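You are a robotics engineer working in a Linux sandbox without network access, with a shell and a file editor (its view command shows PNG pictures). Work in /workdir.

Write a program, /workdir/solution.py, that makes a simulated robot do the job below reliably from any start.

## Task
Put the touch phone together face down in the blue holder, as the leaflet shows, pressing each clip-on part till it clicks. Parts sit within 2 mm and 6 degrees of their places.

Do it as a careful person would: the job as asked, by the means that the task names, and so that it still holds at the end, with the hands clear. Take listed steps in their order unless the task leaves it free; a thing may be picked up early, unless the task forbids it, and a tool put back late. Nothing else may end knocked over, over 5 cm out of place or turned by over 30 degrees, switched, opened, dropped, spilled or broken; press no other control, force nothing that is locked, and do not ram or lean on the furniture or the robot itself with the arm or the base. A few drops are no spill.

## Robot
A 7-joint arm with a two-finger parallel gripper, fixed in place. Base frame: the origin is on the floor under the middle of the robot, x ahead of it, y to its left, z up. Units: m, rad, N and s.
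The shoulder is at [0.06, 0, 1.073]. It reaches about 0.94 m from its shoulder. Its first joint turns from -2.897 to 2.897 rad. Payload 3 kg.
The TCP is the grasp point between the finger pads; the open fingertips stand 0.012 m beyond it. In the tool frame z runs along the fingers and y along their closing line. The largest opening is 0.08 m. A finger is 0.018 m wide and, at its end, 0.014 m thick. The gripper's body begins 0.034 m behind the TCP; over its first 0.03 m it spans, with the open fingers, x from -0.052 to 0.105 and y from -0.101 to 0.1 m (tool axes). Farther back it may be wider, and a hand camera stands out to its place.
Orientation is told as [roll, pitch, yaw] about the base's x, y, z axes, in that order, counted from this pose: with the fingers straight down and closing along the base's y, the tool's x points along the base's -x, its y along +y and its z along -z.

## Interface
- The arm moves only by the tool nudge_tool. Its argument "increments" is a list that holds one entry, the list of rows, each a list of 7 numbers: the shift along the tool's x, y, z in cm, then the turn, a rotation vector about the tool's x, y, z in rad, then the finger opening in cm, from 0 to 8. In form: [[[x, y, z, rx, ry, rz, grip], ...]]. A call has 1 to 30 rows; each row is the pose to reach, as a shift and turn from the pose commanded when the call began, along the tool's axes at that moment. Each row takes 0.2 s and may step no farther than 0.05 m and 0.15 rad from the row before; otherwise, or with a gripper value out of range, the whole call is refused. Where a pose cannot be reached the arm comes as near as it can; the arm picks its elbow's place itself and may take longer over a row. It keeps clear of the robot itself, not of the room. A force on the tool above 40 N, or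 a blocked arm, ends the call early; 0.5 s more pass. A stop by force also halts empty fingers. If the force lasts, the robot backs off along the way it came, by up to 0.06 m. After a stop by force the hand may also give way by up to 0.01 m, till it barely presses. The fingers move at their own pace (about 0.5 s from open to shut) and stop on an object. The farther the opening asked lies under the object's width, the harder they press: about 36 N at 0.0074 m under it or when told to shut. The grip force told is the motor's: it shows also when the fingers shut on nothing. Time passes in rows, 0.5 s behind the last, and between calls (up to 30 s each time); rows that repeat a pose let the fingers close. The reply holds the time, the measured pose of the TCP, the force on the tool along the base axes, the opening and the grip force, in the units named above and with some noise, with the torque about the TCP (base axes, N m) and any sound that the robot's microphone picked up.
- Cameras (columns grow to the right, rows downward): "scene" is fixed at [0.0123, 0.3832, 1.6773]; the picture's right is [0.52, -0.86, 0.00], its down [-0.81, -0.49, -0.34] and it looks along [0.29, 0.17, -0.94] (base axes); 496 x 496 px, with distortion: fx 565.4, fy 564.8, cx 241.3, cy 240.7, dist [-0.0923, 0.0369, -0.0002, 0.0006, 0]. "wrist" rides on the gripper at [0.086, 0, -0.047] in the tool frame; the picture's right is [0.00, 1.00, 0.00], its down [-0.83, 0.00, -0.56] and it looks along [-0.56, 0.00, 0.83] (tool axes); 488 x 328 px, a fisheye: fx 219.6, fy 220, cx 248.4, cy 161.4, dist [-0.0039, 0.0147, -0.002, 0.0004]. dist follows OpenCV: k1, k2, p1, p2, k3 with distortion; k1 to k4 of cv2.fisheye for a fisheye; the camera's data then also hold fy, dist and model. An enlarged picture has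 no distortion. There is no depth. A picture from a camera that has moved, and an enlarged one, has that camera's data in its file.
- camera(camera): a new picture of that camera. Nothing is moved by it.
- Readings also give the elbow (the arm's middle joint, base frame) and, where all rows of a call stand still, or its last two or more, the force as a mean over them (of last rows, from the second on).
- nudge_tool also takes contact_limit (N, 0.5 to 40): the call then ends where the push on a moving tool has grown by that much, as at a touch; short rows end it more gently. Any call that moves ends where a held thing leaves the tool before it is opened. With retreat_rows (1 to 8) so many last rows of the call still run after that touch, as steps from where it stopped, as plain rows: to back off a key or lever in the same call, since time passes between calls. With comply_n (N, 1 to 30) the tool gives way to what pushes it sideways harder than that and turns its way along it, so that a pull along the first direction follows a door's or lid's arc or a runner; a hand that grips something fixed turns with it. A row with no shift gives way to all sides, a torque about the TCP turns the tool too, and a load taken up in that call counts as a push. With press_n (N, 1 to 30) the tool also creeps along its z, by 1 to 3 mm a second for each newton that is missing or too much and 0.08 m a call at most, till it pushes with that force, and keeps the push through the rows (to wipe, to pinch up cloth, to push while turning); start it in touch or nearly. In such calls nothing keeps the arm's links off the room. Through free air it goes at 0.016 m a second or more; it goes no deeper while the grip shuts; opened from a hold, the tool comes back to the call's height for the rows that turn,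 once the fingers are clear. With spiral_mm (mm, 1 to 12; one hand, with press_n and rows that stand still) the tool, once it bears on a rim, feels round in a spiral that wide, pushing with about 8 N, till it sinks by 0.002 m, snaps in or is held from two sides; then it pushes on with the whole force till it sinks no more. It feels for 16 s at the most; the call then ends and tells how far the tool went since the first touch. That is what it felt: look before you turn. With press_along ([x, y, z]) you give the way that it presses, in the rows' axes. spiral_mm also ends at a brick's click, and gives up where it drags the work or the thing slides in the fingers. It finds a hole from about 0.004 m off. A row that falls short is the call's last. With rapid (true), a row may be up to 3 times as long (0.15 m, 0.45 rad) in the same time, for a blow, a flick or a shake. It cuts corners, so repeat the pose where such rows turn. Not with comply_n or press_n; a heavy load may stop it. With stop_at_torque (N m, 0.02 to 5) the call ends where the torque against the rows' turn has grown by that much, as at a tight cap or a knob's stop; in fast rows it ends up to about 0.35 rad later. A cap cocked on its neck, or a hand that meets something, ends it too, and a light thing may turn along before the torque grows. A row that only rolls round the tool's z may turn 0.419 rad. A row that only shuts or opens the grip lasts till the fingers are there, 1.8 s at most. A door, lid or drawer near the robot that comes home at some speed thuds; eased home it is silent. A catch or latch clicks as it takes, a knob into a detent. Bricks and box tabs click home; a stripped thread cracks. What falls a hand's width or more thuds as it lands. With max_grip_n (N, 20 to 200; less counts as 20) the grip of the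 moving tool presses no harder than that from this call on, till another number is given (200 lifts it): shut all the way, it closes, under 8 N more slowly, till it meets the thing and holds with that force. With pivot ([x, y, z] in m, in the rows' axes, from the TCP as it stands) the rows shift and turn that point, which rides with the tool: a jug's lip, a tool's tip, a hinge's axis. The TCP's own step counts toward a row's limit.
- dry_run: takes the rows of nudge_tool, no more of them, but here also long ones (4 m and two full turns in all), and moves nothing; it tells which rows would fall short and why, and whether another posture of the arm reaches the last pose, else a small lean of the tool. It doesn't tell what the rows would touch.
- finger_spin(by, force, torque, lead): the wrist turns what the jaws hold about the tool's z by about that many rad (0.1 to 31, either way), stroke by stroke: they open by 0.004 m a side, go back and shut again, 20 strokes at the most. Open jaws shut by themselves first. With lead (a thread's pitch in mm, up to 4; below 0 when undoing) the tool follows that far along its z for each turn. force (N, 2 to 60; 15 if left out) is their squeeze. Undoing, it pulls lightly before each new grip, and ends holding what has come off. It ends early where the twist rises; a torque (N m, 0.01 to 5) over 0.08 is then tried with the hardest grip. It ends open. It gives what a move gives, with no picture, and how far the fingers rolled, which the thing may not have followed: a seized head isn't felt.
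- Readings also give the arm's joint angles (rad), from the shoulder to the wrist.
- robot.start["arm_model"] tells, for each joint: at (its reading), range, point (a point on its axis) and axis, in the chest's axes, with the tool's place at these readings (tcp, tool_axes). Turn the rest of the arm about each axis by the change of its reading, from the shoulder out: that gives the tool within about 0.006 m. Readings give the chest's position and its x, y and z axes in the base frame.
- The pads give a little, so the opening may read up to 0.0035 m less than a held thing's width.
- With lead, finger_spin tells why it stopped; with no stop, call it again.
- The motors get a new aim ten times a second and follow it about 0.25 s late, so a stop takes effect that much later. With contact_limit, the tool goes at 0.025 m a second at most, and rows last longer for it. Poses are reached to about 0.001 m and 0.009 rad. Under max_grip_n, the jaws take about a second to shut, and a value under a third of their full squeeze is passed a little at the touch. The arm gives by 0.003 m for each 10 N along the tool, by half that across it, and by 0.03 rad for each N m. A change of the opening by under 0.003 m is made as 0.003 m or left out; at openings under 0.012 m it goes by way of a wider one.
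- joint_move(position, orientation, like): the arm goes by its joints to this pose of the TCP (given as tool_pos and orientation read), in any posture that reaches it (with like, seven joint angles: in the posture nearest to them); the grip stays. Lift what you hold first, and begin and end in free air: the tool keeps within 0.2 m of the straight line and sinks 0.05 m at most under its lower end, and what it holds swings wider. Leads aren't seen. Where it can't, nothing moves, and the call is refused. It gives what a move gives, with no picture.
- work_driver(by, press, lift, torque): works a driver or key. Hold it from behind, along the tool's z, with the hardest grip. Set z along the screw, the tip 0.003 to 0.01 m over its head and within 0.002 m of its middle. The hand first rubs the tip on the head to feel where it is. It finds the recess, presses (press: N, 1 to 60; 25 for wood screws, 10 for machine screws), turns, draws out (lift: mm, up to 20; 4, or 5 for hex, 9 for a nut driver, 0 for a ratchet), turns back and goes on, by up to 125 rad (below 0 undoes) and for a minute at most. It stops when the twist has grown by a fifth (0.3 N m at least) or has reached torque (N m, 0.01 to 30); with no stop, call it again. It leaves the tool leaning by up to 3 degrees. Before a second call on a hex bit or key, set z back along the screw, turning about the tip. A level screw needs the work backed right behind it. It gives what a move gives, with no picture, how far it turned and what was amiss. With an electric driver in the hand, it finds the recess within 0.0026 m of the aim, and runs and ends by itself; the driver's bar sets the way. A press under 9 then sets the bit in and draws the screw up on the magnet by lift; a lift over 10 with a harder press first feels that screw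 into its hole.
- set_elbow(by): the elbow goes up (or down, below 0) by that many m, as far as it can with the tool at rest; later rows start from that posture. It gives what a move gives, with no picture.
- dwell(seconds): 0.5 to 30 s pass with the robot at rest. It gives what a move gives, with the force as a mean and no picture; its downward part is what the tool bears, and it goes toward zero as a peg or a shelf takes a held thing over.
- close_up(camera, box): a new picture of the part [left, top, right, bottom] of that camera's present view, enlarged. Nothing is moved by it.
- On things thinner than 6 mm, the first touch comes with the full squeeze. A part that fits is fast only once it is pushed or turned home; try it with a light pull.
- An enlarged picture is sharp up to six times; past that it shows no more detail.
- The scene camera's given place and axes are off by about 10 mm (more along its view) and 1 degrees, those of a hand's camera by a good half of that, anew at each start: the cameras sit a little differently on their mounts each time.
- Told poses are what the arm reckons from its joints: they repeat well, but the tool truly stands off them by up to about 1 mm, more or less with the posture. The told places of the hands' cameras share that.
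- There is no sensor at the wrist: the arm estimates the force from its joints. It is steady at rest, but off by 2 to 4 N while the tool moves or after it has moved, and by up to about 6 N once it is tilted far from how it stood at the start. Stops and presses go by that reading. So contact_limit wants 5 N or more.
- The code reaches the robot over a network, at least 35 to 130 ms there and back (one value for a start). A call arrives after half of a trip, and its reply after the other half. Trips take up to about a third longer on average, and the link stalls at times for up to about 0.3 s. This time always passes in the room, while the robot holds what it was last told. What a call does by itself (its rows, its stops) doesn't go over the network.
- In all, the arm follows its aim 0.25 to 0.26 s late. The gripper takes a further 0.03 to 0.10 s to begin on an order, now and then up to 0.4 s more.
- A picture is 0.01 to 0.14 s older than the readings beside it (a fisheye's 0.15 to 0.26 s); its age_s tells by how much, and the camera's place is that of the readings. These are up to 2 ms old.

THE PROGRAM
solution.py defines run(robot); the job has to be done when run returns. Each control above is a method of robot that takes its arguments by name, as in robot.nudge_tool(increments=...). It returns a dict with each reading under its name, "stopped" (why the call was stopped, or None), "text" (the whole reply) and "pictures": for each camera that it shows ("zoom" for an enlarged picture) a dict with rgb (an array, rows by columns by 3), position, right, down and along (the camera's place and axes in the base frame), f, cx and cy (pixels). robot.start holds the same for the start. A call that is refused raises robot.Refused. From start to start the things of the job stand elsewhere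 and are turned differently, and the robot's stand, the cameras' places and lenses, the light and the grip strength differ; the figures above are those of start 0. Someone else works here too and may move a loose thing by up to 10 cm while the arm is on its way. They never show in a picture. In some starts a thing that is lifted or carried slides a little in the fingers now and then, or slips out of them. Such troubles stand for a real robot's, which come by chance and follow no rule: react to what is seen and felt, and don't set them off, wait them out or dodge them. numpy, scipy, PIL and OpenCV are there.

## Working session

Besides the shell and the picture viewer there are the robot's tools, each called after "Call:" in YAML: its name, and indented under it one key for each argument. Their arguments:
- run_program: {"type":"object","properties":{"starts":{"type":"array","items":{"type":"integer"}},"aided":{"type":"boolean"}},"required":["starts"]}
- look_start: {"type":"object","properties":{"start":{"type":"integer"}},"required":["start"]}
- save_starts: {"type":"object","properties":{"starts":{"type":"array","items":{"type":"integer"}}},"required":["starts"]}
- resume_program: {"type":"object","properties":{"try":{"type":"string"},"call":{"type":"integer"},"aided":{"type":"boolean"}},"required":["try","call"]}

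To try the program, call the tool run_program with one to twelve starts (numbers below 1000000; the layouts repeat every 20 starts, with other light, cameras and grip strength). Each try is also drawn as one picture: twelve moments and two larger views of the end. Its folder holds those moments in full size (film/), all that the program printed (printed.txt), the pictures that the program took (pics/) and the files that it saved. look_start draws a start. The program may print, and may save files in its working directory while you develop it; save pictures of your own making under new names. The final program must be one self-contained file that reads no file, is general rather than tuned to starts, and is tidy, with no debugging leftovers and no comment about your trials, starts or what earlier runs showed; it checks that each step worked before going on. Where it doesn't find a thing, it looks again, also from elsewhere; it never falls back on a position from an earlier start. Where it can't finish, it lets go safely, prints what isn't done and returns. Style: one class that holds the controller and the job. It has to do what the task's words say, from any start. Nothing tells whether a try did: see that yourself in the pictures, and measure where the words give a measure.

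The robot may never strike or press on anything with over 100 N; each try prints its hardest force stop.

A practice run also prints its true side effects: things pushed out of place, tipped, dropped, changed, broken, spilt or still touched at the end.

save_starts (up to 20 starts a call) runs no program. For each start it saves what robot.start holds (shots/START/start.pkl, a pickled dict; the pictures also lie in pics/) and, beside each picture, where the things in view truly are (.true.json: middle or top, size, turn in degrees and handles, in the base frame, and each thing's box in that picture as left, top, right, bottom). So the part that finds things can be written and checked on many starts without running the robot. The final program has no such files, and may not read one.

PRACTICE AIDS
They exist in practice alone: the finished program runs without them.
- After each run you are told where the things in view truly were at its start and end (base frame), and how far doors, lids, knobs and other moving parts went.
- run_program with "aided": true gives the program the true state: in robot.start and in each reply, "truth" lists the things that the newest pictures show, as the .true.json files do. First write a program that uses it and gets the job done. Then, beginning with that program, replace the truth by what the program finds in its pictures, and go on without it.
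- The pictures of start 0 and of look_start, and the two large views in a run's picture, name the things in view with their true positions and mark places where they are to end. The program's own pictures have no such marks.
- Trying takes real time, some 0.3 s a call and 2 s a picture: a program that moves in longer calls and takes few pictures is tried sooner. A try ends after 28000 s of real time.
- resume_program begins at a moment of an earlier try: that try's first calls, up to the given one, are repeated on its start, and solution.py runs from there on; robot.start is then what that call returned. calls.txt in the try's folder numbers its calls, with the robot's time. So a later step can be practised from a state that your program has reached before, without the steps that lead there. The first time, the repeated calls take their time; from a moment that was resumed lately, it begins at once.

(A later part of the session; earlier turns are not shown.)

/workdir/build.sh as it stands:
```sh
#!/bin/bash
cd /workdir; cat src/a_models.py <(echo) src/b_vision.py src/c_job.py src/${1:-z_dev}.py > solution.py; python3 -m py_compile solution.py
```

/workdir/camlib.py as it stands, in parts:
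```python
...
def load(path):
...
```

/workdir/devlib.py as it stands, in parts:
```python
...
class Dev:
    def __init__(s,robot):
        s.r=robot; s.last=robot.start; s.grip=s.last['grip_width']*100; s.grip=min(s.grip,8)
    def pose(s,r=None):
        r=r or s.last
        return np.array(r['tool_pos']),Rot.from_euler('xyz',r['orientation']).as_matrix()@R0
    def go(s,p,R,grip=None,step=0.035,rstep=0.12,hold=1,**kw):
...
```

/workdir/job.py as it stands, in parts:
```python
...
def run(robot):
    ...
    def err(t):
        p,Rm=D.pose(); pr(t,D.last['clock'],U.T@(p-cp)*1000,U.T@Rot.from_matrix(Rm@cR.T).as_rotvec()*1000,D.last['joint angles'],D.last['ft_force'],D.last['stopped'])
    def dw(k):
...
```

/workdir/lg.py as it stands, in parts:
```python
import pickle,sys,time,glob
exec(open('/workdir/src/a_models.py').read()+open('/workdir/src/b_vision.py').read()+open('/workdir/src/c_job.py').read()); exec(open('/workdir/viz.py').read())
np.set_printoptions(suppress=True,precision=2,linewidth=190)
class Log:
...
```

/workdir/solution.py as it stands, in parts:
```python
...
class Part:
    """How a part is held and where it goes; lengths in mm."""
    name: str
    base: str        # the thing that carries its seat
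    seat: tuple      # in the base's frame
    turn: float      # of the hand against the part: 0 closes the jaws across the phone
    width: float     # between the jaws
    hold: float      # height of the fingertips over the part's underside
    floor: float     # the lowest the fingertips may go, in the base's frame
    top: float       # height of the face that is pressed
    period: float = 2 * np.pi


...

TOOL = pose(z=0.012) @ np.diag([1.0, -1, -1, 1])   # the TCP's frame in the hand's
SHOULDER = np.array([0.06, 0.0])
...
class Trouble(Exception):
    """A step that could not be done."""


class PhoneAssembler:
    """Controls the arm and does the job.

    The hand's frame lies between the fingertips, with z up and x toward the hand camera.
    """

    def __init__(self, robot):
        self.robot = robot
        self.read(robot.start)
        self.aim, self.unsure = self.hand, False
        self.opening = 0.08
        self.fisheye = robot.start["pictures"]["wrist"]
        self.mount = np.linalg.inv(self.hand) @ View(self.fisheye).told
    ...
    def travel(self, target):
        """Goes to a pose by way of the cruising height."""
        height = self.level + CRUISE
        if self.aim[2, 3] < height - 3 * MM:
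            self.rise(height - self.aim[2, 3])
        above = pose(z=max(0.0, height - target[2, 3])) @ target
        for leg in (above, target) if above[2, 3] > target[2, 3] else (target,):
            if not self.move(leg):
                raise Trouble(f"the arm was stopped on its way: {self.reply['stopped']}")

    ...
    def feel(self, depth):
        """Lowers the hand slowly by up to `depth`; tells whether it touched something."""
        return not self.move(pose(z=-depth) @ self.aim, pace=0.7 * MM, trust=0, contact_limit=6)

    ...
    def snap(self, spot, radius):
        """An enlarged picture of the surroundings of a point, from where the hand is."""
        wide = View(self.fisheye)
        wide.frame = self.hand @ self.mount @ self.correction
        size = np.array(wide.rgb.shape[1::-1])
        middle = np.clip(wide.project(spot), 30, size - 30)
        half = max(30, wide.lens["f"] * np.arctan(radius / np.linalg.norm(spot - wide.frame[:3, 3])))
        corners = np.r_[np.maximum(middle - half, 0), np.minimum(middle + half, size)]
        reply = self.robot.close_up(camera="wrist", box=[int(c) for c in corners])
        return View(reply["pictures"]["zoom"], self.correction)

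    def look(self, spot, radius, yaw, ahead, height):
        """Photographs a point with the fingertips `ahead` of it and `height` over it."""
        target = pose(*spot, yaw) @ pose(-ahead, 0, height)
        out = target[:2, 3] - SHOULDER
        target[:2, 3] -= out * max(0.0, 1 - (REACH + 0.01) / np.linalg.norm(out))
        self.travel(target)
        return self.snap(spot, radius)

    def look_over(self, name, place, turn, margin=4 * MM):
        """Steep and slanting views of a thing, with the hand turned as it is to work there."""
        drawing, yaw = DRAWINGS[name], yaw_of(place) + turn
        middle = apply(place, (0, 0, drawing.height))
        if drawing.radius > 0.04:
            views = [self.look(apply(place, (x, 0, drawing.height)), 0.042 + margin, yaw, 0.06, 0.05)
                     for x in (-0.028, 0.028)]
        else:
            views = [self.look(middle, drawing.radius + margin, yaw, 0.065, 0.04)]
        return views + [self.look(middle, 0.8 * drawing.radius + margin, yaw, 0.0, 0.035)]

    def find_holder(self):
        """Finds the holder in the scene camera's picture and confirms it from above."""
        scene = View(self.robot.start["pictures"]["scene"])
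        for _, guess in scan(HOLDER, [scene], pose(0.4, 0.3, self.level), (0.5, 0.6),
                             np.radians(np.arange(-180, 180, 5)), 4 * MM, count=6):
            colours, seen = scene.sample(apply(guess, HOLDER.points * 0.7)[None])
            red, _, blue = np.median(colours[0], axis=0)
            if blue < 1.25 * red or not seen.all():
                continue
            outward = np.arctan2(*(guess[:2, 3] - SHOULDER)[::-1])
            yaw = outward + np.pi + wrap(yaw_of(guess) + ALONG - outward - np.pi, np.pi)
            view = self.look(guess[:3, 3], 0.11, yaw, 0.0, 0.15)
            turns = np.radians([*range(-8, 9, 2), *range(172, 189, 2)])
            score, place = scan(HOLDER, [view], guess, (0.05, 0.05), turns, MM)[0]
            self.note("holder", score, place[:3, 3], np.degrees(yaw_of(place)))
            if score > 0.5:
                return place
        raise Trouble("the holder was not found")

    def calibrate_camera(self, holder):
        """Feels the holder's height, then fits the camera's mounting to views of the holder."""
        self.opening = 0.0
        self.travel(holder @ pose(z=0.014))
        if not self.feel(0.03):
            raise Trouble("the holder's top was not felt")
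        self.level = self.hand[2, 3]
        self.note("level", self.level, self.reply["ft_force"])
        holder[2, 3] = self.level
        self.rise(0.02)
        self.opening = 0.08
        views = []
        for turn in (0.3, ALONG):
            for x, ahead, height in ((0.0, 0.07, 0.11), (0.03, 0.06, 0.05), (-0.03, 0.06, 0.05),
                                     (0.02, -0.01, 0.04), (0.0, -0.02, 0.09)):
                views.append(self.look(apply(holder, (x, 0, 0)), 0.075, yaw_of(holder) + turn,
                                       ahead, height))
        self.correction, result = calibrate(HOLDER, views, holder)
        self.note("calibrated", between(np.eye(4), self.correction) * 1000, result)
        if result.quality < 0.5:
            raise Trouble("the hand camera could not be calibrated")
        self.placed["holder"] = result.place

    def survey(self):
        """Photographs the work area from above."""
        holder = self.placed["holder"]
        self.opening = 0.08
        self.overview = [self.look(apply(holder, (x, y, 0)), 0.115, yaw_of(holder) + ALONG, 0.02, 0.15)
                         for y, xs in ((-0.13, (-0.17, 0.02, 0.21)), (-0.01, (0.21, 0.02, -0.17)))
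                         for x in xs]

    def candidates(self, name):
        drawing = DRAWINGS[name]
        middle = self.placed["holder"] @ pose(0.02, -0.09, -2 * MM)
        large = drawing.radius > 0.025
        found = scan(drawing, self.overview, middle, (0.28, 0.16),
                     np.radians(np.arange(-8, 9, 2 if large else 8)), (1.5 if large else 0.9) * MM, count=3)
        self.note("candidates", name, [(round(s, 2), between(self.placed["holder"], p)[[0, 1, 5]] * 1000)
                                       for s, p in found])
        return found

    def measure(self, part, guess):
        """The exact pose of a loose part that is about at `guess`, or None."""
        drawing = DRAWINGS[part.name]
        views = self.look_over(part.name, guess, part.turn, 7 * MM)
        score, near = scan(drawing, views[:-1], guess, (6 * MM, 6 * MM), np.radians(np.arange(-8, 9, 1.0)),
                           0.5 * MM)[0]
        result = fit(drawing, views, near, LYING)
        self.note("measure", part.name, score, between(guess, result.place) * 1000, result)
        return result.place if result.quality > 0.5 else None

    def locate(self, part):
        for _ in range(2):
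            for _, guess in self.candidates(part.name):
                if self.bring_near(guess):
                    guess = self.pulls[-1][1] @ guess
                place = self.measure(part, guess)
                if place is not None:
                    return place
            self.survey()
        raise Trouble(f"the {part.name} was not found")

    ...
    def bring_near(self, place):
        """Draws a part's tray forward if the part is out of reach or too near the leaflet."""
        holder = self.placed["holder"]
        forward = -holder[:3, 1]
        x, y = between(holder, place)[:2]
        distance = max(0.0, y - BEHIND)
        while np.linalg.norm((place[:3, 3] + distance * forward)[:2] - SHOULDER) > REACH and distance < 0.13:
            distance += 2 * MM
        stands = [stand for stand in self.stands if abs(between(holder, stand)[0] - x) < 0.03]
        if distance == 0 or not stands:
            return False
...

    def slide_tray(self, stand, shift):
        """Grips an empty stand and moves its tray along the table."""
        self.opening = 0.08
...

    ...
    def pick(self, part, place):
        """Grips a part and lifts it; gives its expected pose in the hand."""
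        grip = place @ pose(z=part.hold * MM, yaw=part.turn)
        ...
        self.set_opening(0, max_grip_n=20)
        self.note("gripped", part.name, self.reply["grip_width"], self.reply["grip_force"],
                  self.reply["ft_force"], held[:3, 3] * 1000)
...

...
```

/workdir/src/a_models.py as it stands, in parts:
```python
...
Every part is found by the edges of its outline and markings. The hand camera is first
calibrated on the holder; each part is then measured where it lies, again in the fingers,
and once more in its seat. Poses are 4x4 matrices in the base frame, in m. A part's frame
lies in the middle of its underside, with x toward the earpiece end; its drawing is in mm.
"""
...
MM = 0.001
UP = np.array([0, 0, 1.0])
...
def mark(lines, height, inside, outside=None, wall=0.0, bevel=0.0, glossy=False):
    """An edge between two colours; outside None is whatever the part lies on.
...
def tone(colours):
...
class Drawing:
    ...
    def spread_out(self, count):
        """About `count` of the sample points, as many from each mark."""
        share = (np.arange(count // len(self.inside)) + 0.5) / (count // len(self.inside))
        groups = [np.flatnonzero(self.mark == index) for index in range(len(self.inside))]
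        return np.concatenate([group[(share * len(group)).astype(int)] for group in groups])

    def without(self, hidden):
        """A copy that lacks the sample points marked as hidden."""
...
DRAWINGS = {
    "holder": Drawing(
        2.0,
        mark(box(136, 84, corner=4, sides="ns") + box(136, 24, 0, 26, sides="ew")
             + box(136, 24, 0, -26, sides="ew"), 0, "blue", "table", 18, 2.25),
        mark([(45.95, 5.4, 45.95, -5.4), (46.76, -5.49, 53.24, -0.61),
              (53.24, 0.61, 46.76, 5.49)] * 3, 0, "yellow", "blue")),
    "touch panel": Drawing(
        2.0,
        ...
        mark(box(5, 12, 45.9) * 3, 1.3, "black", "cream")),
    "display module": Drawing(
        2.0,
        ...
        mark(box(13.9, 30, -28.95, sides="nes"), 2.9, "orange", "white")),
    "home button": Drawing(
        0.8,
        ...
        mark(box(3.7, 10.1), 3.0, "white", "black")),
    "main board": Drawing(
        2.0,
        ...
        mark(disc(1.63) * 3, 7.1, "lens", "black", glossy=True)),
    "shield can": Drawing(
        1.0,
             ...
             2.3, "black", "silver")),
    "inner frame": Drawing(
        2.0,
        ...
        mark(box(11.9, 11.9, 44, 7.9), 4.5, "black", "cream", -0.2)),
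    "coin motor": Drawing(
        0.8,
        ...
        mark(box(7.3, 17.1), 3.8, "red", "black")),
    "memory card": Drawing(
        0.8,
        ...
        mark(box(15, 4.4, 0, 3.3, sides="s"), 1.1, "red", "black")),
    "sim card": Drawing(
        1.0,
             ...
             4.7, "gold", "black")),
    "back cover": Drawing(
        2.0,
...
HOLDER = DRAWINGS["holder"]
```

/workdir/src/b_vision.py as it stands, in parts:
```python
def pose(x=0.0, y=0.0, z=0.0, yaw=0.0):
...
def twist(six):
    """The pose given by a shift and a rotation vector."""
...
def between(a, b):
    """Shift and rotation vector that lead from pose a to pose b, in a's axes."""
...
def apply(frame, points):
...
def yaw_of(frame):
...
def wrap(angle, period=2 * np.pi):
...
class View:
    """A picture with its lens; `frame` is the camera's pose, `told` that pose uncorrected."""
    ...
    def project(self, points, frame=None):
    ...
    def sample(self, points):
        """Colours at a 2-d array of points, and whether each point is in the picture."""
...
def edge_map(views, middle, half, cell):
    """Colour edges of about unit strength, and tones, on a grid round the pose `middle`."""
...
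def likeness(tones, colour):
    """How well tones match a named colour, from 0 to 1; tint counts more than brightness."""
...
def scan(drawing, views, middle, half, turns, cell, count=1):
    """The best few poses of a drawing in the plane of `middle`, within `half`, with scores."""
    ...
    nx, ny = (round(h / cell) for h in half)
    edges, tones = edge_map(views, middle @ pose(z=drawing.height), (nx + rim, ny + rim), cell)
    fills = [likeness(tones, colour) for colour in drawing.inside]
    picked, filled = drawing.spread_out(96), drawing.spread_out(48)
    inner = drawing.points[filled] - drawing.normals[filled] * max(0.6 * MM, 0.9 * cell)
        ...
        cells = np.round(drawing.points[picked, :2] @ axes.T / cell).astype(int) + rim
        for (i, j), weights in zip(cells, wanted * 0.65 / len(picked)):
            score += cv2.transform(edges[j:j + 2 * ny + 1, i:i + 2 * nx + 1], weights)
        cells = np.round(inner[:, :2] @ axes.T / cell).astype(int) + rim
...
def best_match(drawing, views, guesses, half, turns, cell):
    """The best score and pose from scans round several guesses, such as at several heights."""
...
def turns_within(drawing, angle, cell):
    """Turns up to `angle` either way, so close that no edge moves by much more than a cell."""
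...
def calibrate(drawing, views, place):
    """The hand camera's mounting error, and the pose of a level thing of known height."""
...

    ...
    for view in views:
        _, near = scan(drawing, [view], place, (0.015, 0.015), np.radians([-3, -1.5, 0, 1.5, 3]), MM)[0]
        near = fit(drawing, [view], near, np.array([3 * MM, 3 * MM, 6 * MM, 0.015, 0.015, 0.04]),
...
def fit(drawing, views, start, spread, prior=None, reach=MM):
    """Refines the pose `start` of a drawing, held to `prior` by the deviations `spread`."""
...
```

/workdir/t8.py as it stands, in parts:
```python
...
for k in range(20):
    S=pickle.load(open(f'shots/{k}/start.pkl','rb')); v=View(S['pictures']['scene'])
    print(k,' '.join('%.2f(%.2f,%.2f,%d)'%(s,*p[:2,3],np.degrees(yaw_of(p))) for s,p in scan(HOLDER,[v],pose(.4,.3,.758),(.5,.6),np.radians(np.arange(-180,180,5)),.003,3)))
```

```bash
cd /workdir && python3 - <<'E'
s=open('src/a_models.py').read()
s=s.replace('''        share = (np.arange(count // len(self.inside)) + 0.5) / (count // len(self.inside))
        groups = [np.flatnonzero(self.mark == index) for index in range(len(self.inside))]
        return np.concatenate([group[(share * len(group)).astype(int)] for group in groups])
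''','''        groups = [np.flatnonzero(self.mark == index) for index in np.unique(self.mark)]
        share = (np.arange(count // len(groups)) + 0.5) / (count // len(groups))
        return np.concatenate([group[(share * len(group)).astype(int)] for group in groups])
''')
open('src/a_models.py','w').write(s)
s=open('src/b_vision.py').read()
s=s.replace('''    edges, tones = edge_map(views, middle @ pose(z=drawing.height), (nx + rim, ny + rim), cell)
    fills = [likeness(tones, colour) for colour in drawing.inside]
''','''    heights = dict(zip(drawing.mark, drawing.points[:, 2]))
    maps = {height: edge_map(views, middle @ pose(z=height), (nx + rim, ny + rim), cell)
            for height in set(heights.values())}
    edges = {index: maps[height][0] for index, height in heights.items()}
    fills = {index: likeness(maps[height][1], drawing.inside[index])
             for index, height in heights.items()}
''')
s=s.replace('''        for (i, j), weights in zip(cells, wanted * 0.65 / len(picked)):
            score += cv2.transform(edges[j:j + 2 * ny + 1, i:i + 2 * nx + 1], weights)''','''        for (i, j), index, weights in zip(cells, drawing.mark[picked], wanted * 0.65 / len(picked)):
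            score += cv2.transform(edges[index][j:j + 2 * ny + 1, i:i + 2 * nx + 1], weights)''')
s=s.replace("        _, near = scan(drawing, [view], place, (0.015, 0.015), np.radians([-3, -1.5, 0, 1.5, 3]), MM)[0]","        _, near = scan(drawing, [view], place, (0.015, 0.015), turns_within(drawing, 0.05, MM), MM)[0]")
open('src/b_vision.py','w').write(s)
E
cat > src/c_job.py <<'E'
@dataclass
class Part:
    """How a part is held and where it goes; lengths in mm."""
    name: str
    base: str        # the thing that carries its seat
    seat: tuple      # in the base's frame
    turn: float      # of the hand against the part: 0 closes the jaws across the phone
    width: float     # between the jaws
    hold: float      # height of the fingertips over the part's underside
    floor: float     # the lowest the fingertips may go, in the base's frame
    top: float       # height of the face on which it is pressed
    clips: bool = False


ALONG = -np.pi / 2
PARTS = [
    Part("touch panel", "holder", (0, 0, 0), 0, 58, 0.7, 0.7, 1.4),
    Part("display module", "touch panel", (0, 0, 1.4), 0, 49.6, 0.8, 5.0, 3.0),
    Part("home button", "touch panel", (-45.9, 0, 1.4), ALONG, 8, 1.0, 7.6, 3.0),
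    Part("earpiece", "touch panel", (45.9, 0, 1.4), ALONG, 6, 1.0, 7.6, 3.0),
    Part("main board", "touch panel", (0, 0, 4.5), 0, 49.6, -0.9, 5.0, 1.2),
    Part("camera", "main board", (44, 8, 1.2), 0, 9, 1.5, 3.7, 7.1, True),
    Part("shield can", "main board", (-2, 0, 1.2), 0, 18, 0.2, 1.8, 2.3, True),
    Part("inner frame", "touch panel", (0, 0, 4.5), 0, 58, 0.5, 1.0, 4.5, True),
    Part("coin motor", "inner frame", (43.9, -13, 4.5), ALONG, 10, 1.0, 7.5, 3.3),
    Part("ringer", "inner frame", (-45.9, 0, 4.5), ALONG, 10, 1.2, 6.6, 3.8),
    Part("memory card", "inner frame", (24, 15, 6.1), 0, 11, -0.9, 7.5, 1.1, True),
    Part("sim card", "inner frame", (24, -11, 6.1), 0, 25, -0.9, 7.5, 0.85, True),
    Part("battery", "inner frame", (-12, 0, 4.5), 0, 37.6, 1.2, 6.6, 4.7, True),
    Part("back cover", "inner frame", (0, 0, 5.5), 0, 58, 0.5, 1.0, 5.3, True),
]

TOOL = pose(z=0.012) @ np.diag([1.0, -1, -1, 1])   # the TCP's frame in the hand's
SHOULDER = np.array([0.06, 0.0])
REACH = 0.785          # from the shoulder, with the fingers straight down
HOLDER_HEIGHT = 0.758  # a first guess; it is then felt
CRUISE = 0.03          # height of the fingertips over the holder while the hand travels
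BEHIND = 0.012         # the leaflet leaves the hand this much room behind the holder's middle
PROUD = 1.3 * MM       # a clip-on part stands this much too high until it has clicked
LYING = np.array([2 * MM, 2 * MM, 1 * MM, 0.002, 0.002, 0.05])
SEATED = np.array([0.5 * MM, 0.5 * MM, 0.1 * MM, 0.001, 0.001, 0.01])
LOOSE = np.array([1 * MM, 1 * MM, 1 * MM, 0.05, 0.05, 0.05])
HELD = np.array([1.0 * MM, 0.4 * MM, 0.15 * MM, 0.005, 0.01, 0.01])


class Trouble(Exception):
    """A step that could not be done."""


class PhoneAssembler:
    """Controls the arm and does the job.

    The hand's frame lies between the fingertips, with z up and x toward the hand camera.
    """

    def __init__(self, robot):
        self.robot = robot
        self.read(robot.start)
        self.aim, self.unsure, self.clicked = self.hand, False, False
        self.opening = 0.08
        self.fisheye = robot.start["pictures"]["wrist"]
        self.mount = np.linalg.inv(self.hand) @ View(self.fisheye).told
        self.correction = np.eye(4)
        self.level = HOLDER_HEIGHT
        self.placed, self.stands, self.pulls, self.overview = {}, [], [], []

    def note(self, *words):
        pass

    # Moving

    def read(self, reply):
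        self.reply = reply
        tool = np.eye(4)
        tool[:3, :3] = Rotation.from_euler("xyz", reply["orientation"]).as_matrix() * (-1, 1, -1)
        tool[:3, 3] = reply["tool_pos"]
        self.hand = tool @ np.linalg.inv(TOOL)

    def nudge(self, steps, **options):
        rows = [[*map(float, step[:3] * 100), *map(float, step[3:]), self.opening * 100]
                for step in steps]
        self.read(self.robot.nudge_tool(increments=[rows], **options))
        self.clicked |= any(line.startswith("heard") and ("snap" in line or "click" in line)
                            for line in self.reply["text"].splitlines())

    def move(self, *targets, pace=0.03, trust=0.35, **options):
        """Goes straight through poses, `pace` a row, and tells whether it got there unstopped.

        Rows count from the commanded pose, which is not told: `aim` keeps track of it, and is
        drawn toward the measured pose by the share `trust`.
        """
        path = [self.aim @ TOOL]
        for target in targets:
            start, step = path[-1], between(path[-1], target @ TOOL)
            count = int(max(np.linalg.norm(step[:3]) / pace, np.linalg.norm(step[3:]) / 0.12)) + 1
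            path += [start @ twist(step * min(k / count, 1)) for k in range(1, count + 2)]
        for first in range(0, len(path) - 1, 24):
            rows = path[first + 1:first + 25]
            self.nudge([between(path[first], row) for row in rows + rows[-1:]], **options)
            if self.reply["stopped"]:
                self.aim, self.unsure = self.hand, True
                return False
        error = between(targets[-1], self.hand)
        if self.unsure or (trust and np.linalg.norm(error[:3]) > 2.5 * MM):
            trust, self.unsure = 1, False
        self.aim = targets[-1] @ twist(error * trust)
        return True

    def rise(self, height, pace=0.01):
        self.move(pose(z=height) @ self.aim, pace=pace)

    def travel(self, target):
        """Goes to a pose by way of the cruising height."""
        height = self.level + CRUISE
        path = [pose(z=height - self.aim[2, 3]) @ self.aim] if self.aim[2, 3] < height - 3 * MM else []
        if target[2, 3] < height:
            path.append(pose(z=height - target[2, 3]) @ target)
        if not self.move(*path, target):
            raise Trouble(f"the arm was stopped on its way: {self.reply['stopped']}")

    def settle(self, target, across, upward):
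        """Comes down onto a pose, and anew from above while the joints stick too far off it."""
        for attempt in range(6):
            path = [pose(z=4 * MM) @ target] if attempt else []
            if not self.move(*path, target, pace=3 * MM, contact_limit=10):
                raise Trouble("something was in the hand's way")
            error = between(target, self.hand)
            self.note("settle", error * 1000)
            slack = 1 + 0.15 * attempt
            if np.linalg.norm(error[:2]) < across * slack and abs(error[2]) < upward * slack:
                return

    def set_opening(self, opening, **options):
        self.opening = float(np.clip(opening, 0, 0.08))
        self.nudge([np.zeros(6)] * 6, **options)

    def feel(self, depth):
        """Lowers the hand slowly by up to `depth`; tells whether it touched something."""
        return not self.move(pose(z=-depth) @ self.aim, pace=0.7 * MM, trust=0, contact_limit=6)

    # Looking

    def snap(self, spot, radius):
        """An enlarged picture of the surroundings of a point, from where the hand is."""
        wide = View(self.fisheye)
        wide.frame = self.hand @ self.mount @ self.correction
        size = np.array(wide.rgb.shape[1::-1])
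        middle = np.clip(wide.project(spot), 30, size - 30)
        half = max(30, wide.lens["f"] * np.arctan(radius / np.linalg.norm(spot - wide.frame[:3, 3])))
        corners = np.r_[np.maximum(middle - half, 0), np.minimum(middle + half, size)]
        for _ in range(3):
            reply = self.robot.close_up(camera="wrist", box=[int(c) for c in corners])
            view = View(reply["pictures"]["zoom"], self.correction)
            drift = between(self.hand @ self.mount, view.told)
            self.mount = self.mount @ twist(0.1 * drift)
            if np.linalg.norm(drift[:3] + 0.1 * np.cross(drift[3:], UP)) < 0.7 * MM:
                break
            self.note("drift", drift * 1000)
            self.read(self.robot.dwell(seconds=0.5))
        return view

    def look(self, spot, radius, yaw, ahead, height):
        """Photographs a point with the fingertips `ahead` of it and `height` over it."""
        target = pose(*spot, yaw) @ pose(-ahead, 0, height)
        target[2, 3] = max(target[2, 3], self.level + CRUISE)
        out = target[:2, 3] - SHOULDER
        target[:2, 3] -= out * max(0.0, 1 - (REACH + 0.01) / np.linalg.norm(out))
        self.opening = 0.08
        self.travel(target)
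        return self.snap(spot, radius)

    def look_over(self, name, place, turn, margin=5 * MM, slanting=True):
        """Steep and slanting views of a thing, with the hand turned as it is to work there."""
        drawing, yaw = DRAWINGS[name], yaw_of(place) + turn
        middle = apply(place, (0, 0, drawing.height))
        if drawing.radius > 0.045:
            views = [self.look(apply(place, (x, 0, drawing.height)), 0.042 + margin, yaw, 0.06, 0.05)
                     for x in (-0.028, 0.028)]
        else:
            views = [self.look(middle, drawing.radius + margin, yaw, 0.065, 0.04)]
        if slanting:
            views.append(self.look(middle, 0.8 * drawing.radius + margin, yaw, 0.0, 0.03))
        return views

    def find_holder(self):
        """Finds the holder in the scene camera's picture and confirms it from above."""
        scene = View(self.robot.start["pictures"]["scene"])
        outline = HOLDER.without(HOLDER.mark > 0)
        for _, guess in scan(outline, [scene], pose(0.4, 0.3, self.level), (0.5, 0.6),
                             np.radians(np.arange(0, 180, 4)), 3 * MM, count=6):
            colours, seen = scene.sample(apply(guess, outline.points * 0.7)[None])
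            if np.mean(likeness(tone(colours), "blue") * seen) < 0.3:
                continue
            outward = np.arctan2(*(guess[:2, 3] - SHOULDER)[::-1])
            yaw = outward + np.pi + wrap(yaw_of(guess) + ALONG - outward - np.pi, np.pi)
            view = self.look(guess[:3, 3], 0.11, yaw, 0.02, 0.15)
            score, place = best_match(
                HOLDER, [view], [guess @ pose(z=z, yaw=turn) for z in (-0.005, 0, 0.005) for turn in (0, np.pi)],
                (0.05, 0.05), turns_within(HOLDER, 0.14, MM), MM)
            self.note("holder", score, place[:3, 3], np.degrees(yaw_of(place)))
            if score > 0.5:
                return place
        raise Trouble("the holder was not found")

    def calibrate_camera(self, holder):
        """Feels the holder's height, then fits the camera's mounting to views of the holder."""
        self.opening = 0.0
        self.travel(holder @ pose(z=0.02))
        if not self.feel(0.035):
            raise Trouble("the holder's top was not felt")
        self.level = self.hand[2, 3]
        self.note("level", self.level, self.reply["ft_force"])
        holder[2, 3] = self.level
        self.rise(0.02)
        views = []
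        for turn in (0.3, ALONG):
            for x, ahead, height in ((0.0, 0.07, 0.11), (0.03, 0.06, 0.05), (-0.03, 0.06, 0.05),
                                     (0.02, -0.01, 0.04), (0.0, -0.02, 0.09)):
                views.append(self.look(apply(holder, (x, 0, 0)), 0.075, yaw_of(holder) + turn,
                                       ahead, height))
        self.correction, result = calibrate(HOLDER, views, holder)
        self.note("calibrated", between(np.eye(4), self.correction) * 1000, result)
        if result.quality < 0.6:
            raise Trouble("the hand camera could not be calibrated")
        self.placed["holder"] = pose(*result.place[:3, 3], yaw_of(result.place))

    def survey(self):
        """Photographs the work area from above."""
        spots = [self.placed["holder"] @ pose(x, y, -2 * MM)
                 for y, xs in ((-0.01, (0.2, 0.01, -0.18)), (-0.14, (-0.18, 0.01, 0.2))) for x in xs]
        self.overview = [(spot, self.look(spot[:3, 3], 0.115, yaw_of(spot) + ALONG, 0.03, 0.15))
                         for spot in spots]

    def candidates(self, name, anywhere):
        """The likeliest places of a part in the survey's pictures, best first."""
        drawing = DRAWINGS[name]
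        cell = (1.5 if drawing.radius > 0.025 else 0.8) * MM
        turns = turns_within(drawing, np.pi if anywhere else 0.2, cell)
        peaks = [peak for spot, view in self.overview
                 for drop in ((0, 0.014) if anywhere else (0,))
                 for peak in scan(drawing, [view], spot @ pose(z=-drop), (0.115, 0.1), turns, cell, 2)]
        chosen = []
        for score, place in sorted(peaks, key=lambda peak: -peak[0]):
            apart = all(np.linalg.norm(between(place, other)[:2]) > 0.012 for _, other in chosen)
            if score > 0.4 and apart and between(self.placed["holder"], place)[1] < 0.08:
                chosen.append((score, place))
        self.note("candidates", name, " ".join("%.2f%s" % (s, between(self.placed["holder"], p)[[0, 1, 2, 5]] * 1000)
                                               for s, p in chosen[:3]))
        return [place for _, place in chosen[:3]]

    def match(self, name, views, guess, half, heights, angle, spread):
        """Searches views for a thing round a guess, and measures it; None if it is not there."""
        drawing = DRAWINGS[name]
        cell = (0.6 if drawing.radius > 0.025 else 0.3) * MM
        score, near = best_match(drawing, views, [guess @ pose(z=z * MM) for z in heights],
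                                 (half, half), turns_within(drawing, angle, cell), cell)
        result = fit(drawing, views, near, spread, reach=0.8 * MM)
        self.note("match", name, score, between(guess, result.place) * 1000, result)
        return result.place if score > 0.55 and result.quality > 0.7 and result.weakest > 0.5 else None

    def measure(self, part, guess, anywhere):
        """The exact pose of a loose part that is about at `guess`, or None."""
        views = self.look_over(part.name, guess, part.turn, (12 if anywhere else 7) * MM)
        heights = np.arange(-16, 16.1, 0.8) if anywhere else np.arange(-1.6, 1.7, 0.8)
        return self.match(part.name, views, guess, (10 if anywhere else 6) * MM, heights, 0.15, LYING)

    def locate(self, part):
        for attempt in range(3):
            if attempt:
                self.survey()
            for guess in self.candidates(part.name, attempt == 2)[:1 + 2 * bool(attempt)]:
                guess = self.bring_near(guess) @ guess
                place = self.measure(part, guess, attempt == 2)
                if place is not None:
                    return place
        raise Trouble(f"the {part.name} was not found")

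    # Trays

    def bring_near(self, place):
        """Draws a part's tray forward if the part is out of reach or too near the leaflet."""
        holder = self.placed["holder"]
        forward = -holder[:3, 1]
        x, y = between(holder, place)[:2]
        distance = max(0.0, y - BEHIND)
        while np.linalg.norm((place[:3, 3] + distance * forward)[:2] - SHOULDER) > REACH and distance < 0.13:
            distance += 2 * MM
        stands = [stand for stand in self.stands if abs(between(holder, stand)[0] - x) < 0.04]
        if distance < 3 * MM or not stands:
            return np.eye(4)
        shift = pose(*(forward * distance))
        self.note("pull", distance)
        self.slide_tray(stands[0], shift)
        self.stands = [shift @ stand if any(stand is s for s in stands) else stand for stand in self.stands]
        self.pulls.append((shift @ stands[0], shift))
        self.overview = []
        return shift

    def slide_tray(self, stand, shift):
        """Grips an empty stand and moves its tray along the table."""
        self.look(stand[:3, 3], 0.05, yaw_of(stand), 0.04, 0.05)
        self.opening = 0.06
        self.travel(pose(z=8 * MM) @ stand)
        self.feel(13 * MM)
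        self.set_opening(0, max_grip_n=20)
        self.note("stand", self.reply["grip_width"], self.reply["text"])
        self.move(shift @ self.aim, pace=0.008, trust=0)
        self.note("slid", self.reply["text"])
        self.set_opening(self.reply["grip_width"] + 0.012)
        self.rise(0.02)

    # Parts

    def pick(self, part, place):
        """Grips a part and lifts it; gives its expected pose in the hand."""
        grip = pose(*apply(place, (0, 0, part.hold * MM)), yaw_of(place) + part.turn)
        self.opening = min(0.08, (part.width + 10) * MM)
        self.travel(pose(z=0.012) @ grip)
        self.settle(grip, 0.7 * MM, 0.3 * MM)
        held = np.linalg.inv(self.hand) @ place
        self.set_opening(0, max_grip_n=20)
        self.note("gripped", part.name, self.reply["grip_width"], self.reply["grip_force"],
                  self.reply["ft_force"], held[:3, 3] * 1000)
        self.check_grip(part)
        self.rise(6 * MM, pace=2 * MM)
        self.rise(0.02)
        return pose(held[0, 3], 0, held[2, 3], -part.turn)

    def check_grip(self, part):
        if abs(self.reply["grip_width"] / MM - part.width + 1) > 2.5:
            raise Trouble(f"the {part.name} is not in the fingers")

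    def look_at_held(self, part, held):
        """Measures a part in the fingers, leaving out the edges that the pads cover."""
        self.check_grip(part)
        drawing, place = DRAWINGS[part.name], self.hand @ held
        x, y, _ = apply(held, drawing.points).T
        drawing = drawing.without((np.abs(y) > (part.width / 2 - 0.9) * MM) & (np.abs(x) < 0.025))
        view = self.snap(apply(place, (0, 0, drawing.height)), 0.85 * drawing.radius + 5 * MM)
        spread = HELD if part.turn == 0 else HELD[[1, 0, 2, 4, 3, 5]]
        cell = (0.6 if drawing.radius > 0.025 else 0.3) * MM
        score, near = scan(drawing, [view], place, (8 * MM, MM) if part.turn == 0 else (MM, 8 * MM), [0], cell)[0]
        result = fit(drawing, [view], near, spread, prior=place)
        self.note("held", part.name, self.reply["grip_width"], score, between(place, result.place) * 1000, result)
        return np.linalg.inv(self.hand) @ result.place

    def seat_of(self, part):
        return self.placed[part.base] @ pose(*np.multiply(part.seat, MM))

    def put(self, part, held):
        seat = self.seat_of(part) @ pose(z=PROUD * part.clips)
        self.travel(pose(z=0.014) @ seat @ np.linalg.inv(held))
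        held = self.look_at_held(part, held)
        down = seat @ np.linalg.inv(held)
        lowest = max(down[2, 3], apply(self.placed[part.base], (0, 0, part.floor * MM))[2])
        start = max(down[2, 3] + (8 if part.base == "holder" else 4.5) * MM, lowest + 2 * MM)
        self.settle(pose(z=start - down[2, 3]) @ down, 0.3 * MM, MM)
        self.check_grip(part)
        touched = self.feel(self.hand[2, 3] - lowest)
        self.note("lowered", part.name, touched, between(down, self.hand) * 1000,
                  (self.hand[2, 3] - lowest) * 1000, self.reply["ft_force"])
        self.set_opening((part.width + 5) * MM)
        self.rise(8 * MM, pace=3 * MM)

    def inspect(self, part):
        """The pose of a part at its seat, or None if it is not there."""
        seat = self.seat_of(part)
        views = self.look_over(part.name, seat, part.turn)
        return self.match(part.name, views, seat, 4 * MM, np.arange(0, 4.1, 0.7), 0.15, LOOSE)

    def press(self, part):
        """Presses a part with the shut fingertips, harder step by step, till it clicks."""
        face = self.seat_of(part) @ pose(z=part.top * MM)
        self.opening = 0.0
        self.travel(pose(z=7 * MM) @ face)
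        if not self.feel(10 * MM):
            raise Trouble(f"the {part.name} was not felt in its seat")
        self.note("touch", part.name, (self.hand[2, 3] - face[2, 3]) * 1000, self.reply["ft_force"])
        for force in (10, 16, 22, 27, 31, 34):
            if self.clicked:
                break
            felt = np.array(self.reply["ft_force"])
            step = np.r_[felt[:2] * 0.12, (felt[2] - force) * 0.27] * MM
            self.unsure = False
            self.move(pose(*step) @ self.aim, pace=MM, trust=0)
            self.note("press", part.name, (self.hand[2, 3] - face[2, 3]) * 1000, self.reply["ft_force"], self.clicked)
        self.unsure = True
        self.move(pose(z=face[2, 3] + 0.015 - self.aim[2, 3]) @ self.aim, pace=4 * MM)

    def refresh_base(self, part):
        name = part.base
        views = self.look_over(name, self.placed[name], part.turn, slanting=False)
        result = fit(DRAWINGS[name], views, self.placed[name], SEATED)
        self.note("base", name, between(self.placed[name], result.place) * 1000, result)
        self.placed[name] = pose(*result.place[:2, 3], self.placed[name][2, 3], yaw_of(result.place))

    def fit_part(self, part):
        self.refresh_base(part)
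        for attempt in range(3):
            try:
                if not self.overview:
                    self.survey()
                place = self.locate(part)
                held = self.pick(part, place)
                if attempt == 0:
                    self.stands.append(place)
                held = self.look_at_held(part, held)
                self.clicked = False
                self.put(part, held)
                break
            except Trouble as trouble:
                self.note("TROUBLE", trouble)
                self.overview = []
        else:
            raise Trouble(f"the {part.name} could not be brought to its seat")
        place = self.inspect(part)
        if place is None:
            raise Trouble(f"the {part.name} is not in its seat")
        if part.clips:
            self.press(part)
            if not self.clicked:
                raise Trouble(f"the {part.name} did not click")
        offset = between(self.seat_of(part), place)
        self.placed[part.name] = self.seat_of(part) @ pose(offset[0], offset[1], 0, offset[5])

    def do_job(self):
        self.calibrate_camera(self.find_holder())
        for part in PARTS:
            self.fit_part(part)
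        for stand, shift in reversed(self.pulls):
            self.slide_tray(stand, np.linalg.inv(shift))
        self.travel(self.placed["holder"] @ pose(0, -0.1, 0.15))


E
cat > src/z_dev.py <<'E'
import pickle, time, traceback
np.set_printoptions(suppress=True, precision=2, linewidth=200)


class Spy:
    def __init__(self, robot, job):
        self.robot, self.job, self.start, self.Refused, self.calls = robot, job, robot.start, robot.Refused, 0

    def __getattr__(self, name):
        def call(**kw):
            self.calls += 1
            reply = getattr(self.robot, name)(**kw)
            self.job.heard(name, reply)
            return reply
        return call


class Dev(PhoneAssembler):
    def __init__(self, robot):
        self.out = open("out.txt", "w")
        self.log, self.fits, self.truth, self.current = [], [], {}, None
        super().__init__(Spy(robot, self))
        self.heard("start", robot.start)

    def heard(self, name, reply):
        for t in reply.get("truth") or []:
            new = np.r_[np.array(t.get("centre", t.get("top"))) * 1000, t.get("yaw") or 0]
            old = self.truth.get(t["name"])
            if old is not None and np.abs(new - old).max() > 2.5 and not (self.current and self.current in t["name"]):
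                self.note("MOVED", t["name"], old, new)
            if old is None or np.abs(new - old).max() > 2.5:
                self.truth[t["name"]] = new
        if name == "nudge_tool":
            extra = [line[:60] for line in reply["text"].split("\n") if line.startswith("heard") or (
                line.startswith("stopped") and "as much as was asked" not in line)]
            if extra:
                self.note("REPLY", extra)

    def fit_part(self, part):
        self.current = {"back cover": "cover"}.get(part.name, part.name)
        self.note("=====", part.name)
        super().fit_part(part)

    def snap(self, spot, radius):
        view = super().snap(spot, radius)
        view.number = len(self.log)
        self.log.append(dict(view.lens, hand=self.hand, opening=self.reply["grip_width"], call=self.robot.calls,
                             rgb=cv2.imencode(".jpg", view.lens["rgb"], [cv2.IMWRITE_JPEG_QUALITY, 96,
                                              cv2.IMWRITE_JPEG_SAMPLING_FACTOR, cv2.IMWRITE_JPEG_SAMPLING_FACTOR_444])[1]))
        return view

    def note(self, *words):
        out = []
        for w in words:
            if isinstance(w, Fit):
                numbers = [e.view.number for e in w.found]
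                self.fits.append((words[0], words[1] if isinstance(words[1], str) else "holder", w.place, numbers))
                w = "q=%.2f w=%.2f fit#%d v%d" % (w.quality, w.weakest, len(self.fits) - 1, numbers[0])
            elif isinstance(w, str) and "tool_pos" in w:
                w = "F%s" % self.reply["ft_force"]
            elif isinstance(w, (float, np.floating)):
                w = "%.4f" % w if abs(w) < 0.1 or words[0] == "level" else "%.2f" % w
            out.append(str(w))
        print("c%d" % self.robot.calls, *out, file=self.out, flush=True)


def run(robot):
    job = Dev(robot)
    try:
        job.do_job()
        job.note("DONE")
    except Exception:
        job.note("FAILED", traceback.format_exc()[-600:])
        print(traceback.format_exc()[-200:])
    job.out.close()
    pickle.dump(dict(views=job.log, fits=job.fits, correction=job.correction, placed=job.placed),
                open("log.pkl", "wb"))
E
./build.sh; python3 - <<'E'
exec(open('/workdir/lg.py').read())
outline = HOLDER.without(HOLDER.mark > 0)
for k in range(20):
    S=pickle.load(open(f'/workdir/shots/{k}/start.pkl','rb')); v=View(S['pictures']['scene']); o=''
    for s,p in scan(outline,[v],pose(.4,.3,.758),(.5,.6),np.radians(np.arange(0,180,4)),.003,3):
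        c,seen=v.sample(apply(p,outline.points*.7)[None]); o+=' %.2f(%.2f,%.2f,%d)b%.2f'%(s,*p[:2,3],np.degrees(yaw_of(p)),np.mean(likeness(tone(c),'blue')*seen))
    print(k,o)
E
```

```text
0  0.73(0.34,0.68,135)b0.77 0.46(0.81,0.52,44)b0.02 0.44(0.26,0.82,123)b0.21
1  0.63(0.69,0.18,91)b0.68 0.41(0.81,0.03,88)b0.04 0.40(0.19,0.10,91)b0.02
2  0.80(0.46,0.62,135)b0.82 0.49(0.22,0.84,135)b0.37 0.47(0.64,0.61,132)b0.11
3  0.69(0.23,0.69,135)b0.59 0.44(0.40,0.68,132)b0.03 0.43(0.15,0.83,123)b0.13
4  0.69(0.37,0.62,132)b0.66 0.52(0.55,0.61,132)b0.06 0.44(0.30,0.77,123)b0.16
5  0.61(0.24,0.70,135)b0.53 0.41(0.65,0.40,135)b0.02 0.41(0.28,0.66,135)b0.27
6  0.69(0.41,0.64,135)b0.68 0.44(0.88,0.48,44)b0.01 0.43(0.33,0.79,128)b0.19
7  0.72(0.24,0.69,135)b0.72 0.48(0.41,0.68,135)b0.07 0.40(0.45,0.74,132)b0.05
8  0.67(0.33,0.64,135)b0.57 0.48(0.80,0.46,44)b0.01 0.46(0.51,0.62,132)b0.03
9  0.66(0.33,0.69,135)b0.67 0.45(0.51,0.68,132)b0.05 0.44(0.24,0.84,128)b0.19
10  0.66(0.27,0.66,135)b0.71 0.43(0.45,0.65,132)b0.05 0.43(-0.00,0.26,3)b0.03
11  0.73(0.37,0.70,132)b0.68 0.46(0.55,0.69,132)b0.05 0.43(0.30,0.85,123)b0.20
12  0.77(0.29,0.68,135)b0.73 0.52(0.03,0.88,135)b0.48 0.45(0.33,0.64,132)b0.47
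13  0.72(0.28,0.65,132)b0.77 0.48(0.46,0.63,132)b0.05 0.46(0.74,0.47,44)b0.02
14  0.67(0.41,0.71,135)b0.66 0.45(0.88,0.56,48)b0.01 0.45(0.59,0.71,135)b0.04
15  0.58(0.41,0.57,135)b0.77 0.45(0.32,0.73,139)b0.14 0.44(0.46,0.55,39)b0.68
16  0.67(0.35,0.59,135)b0.75 0.47(0.81,0.42,44)b0.02 0.45(0.52,0.57,135)b0.07
17  0.68(0.70,0.33,91)b0.78 0.51(0.74,0.65,91)b0.48 0.49(0.82,0.22,91)b0.08
18  0.70(0.39,0.71,135)b0.70 0.44(0.31,0.85,128)b0.23 0.41(0.43,0.66,132)b0.37
19  0.73(0.48,0.68,132)b0.79 0.53(0.66,0.67,132)b0.10 0.44(0.66,0.13,135)b0.05
```

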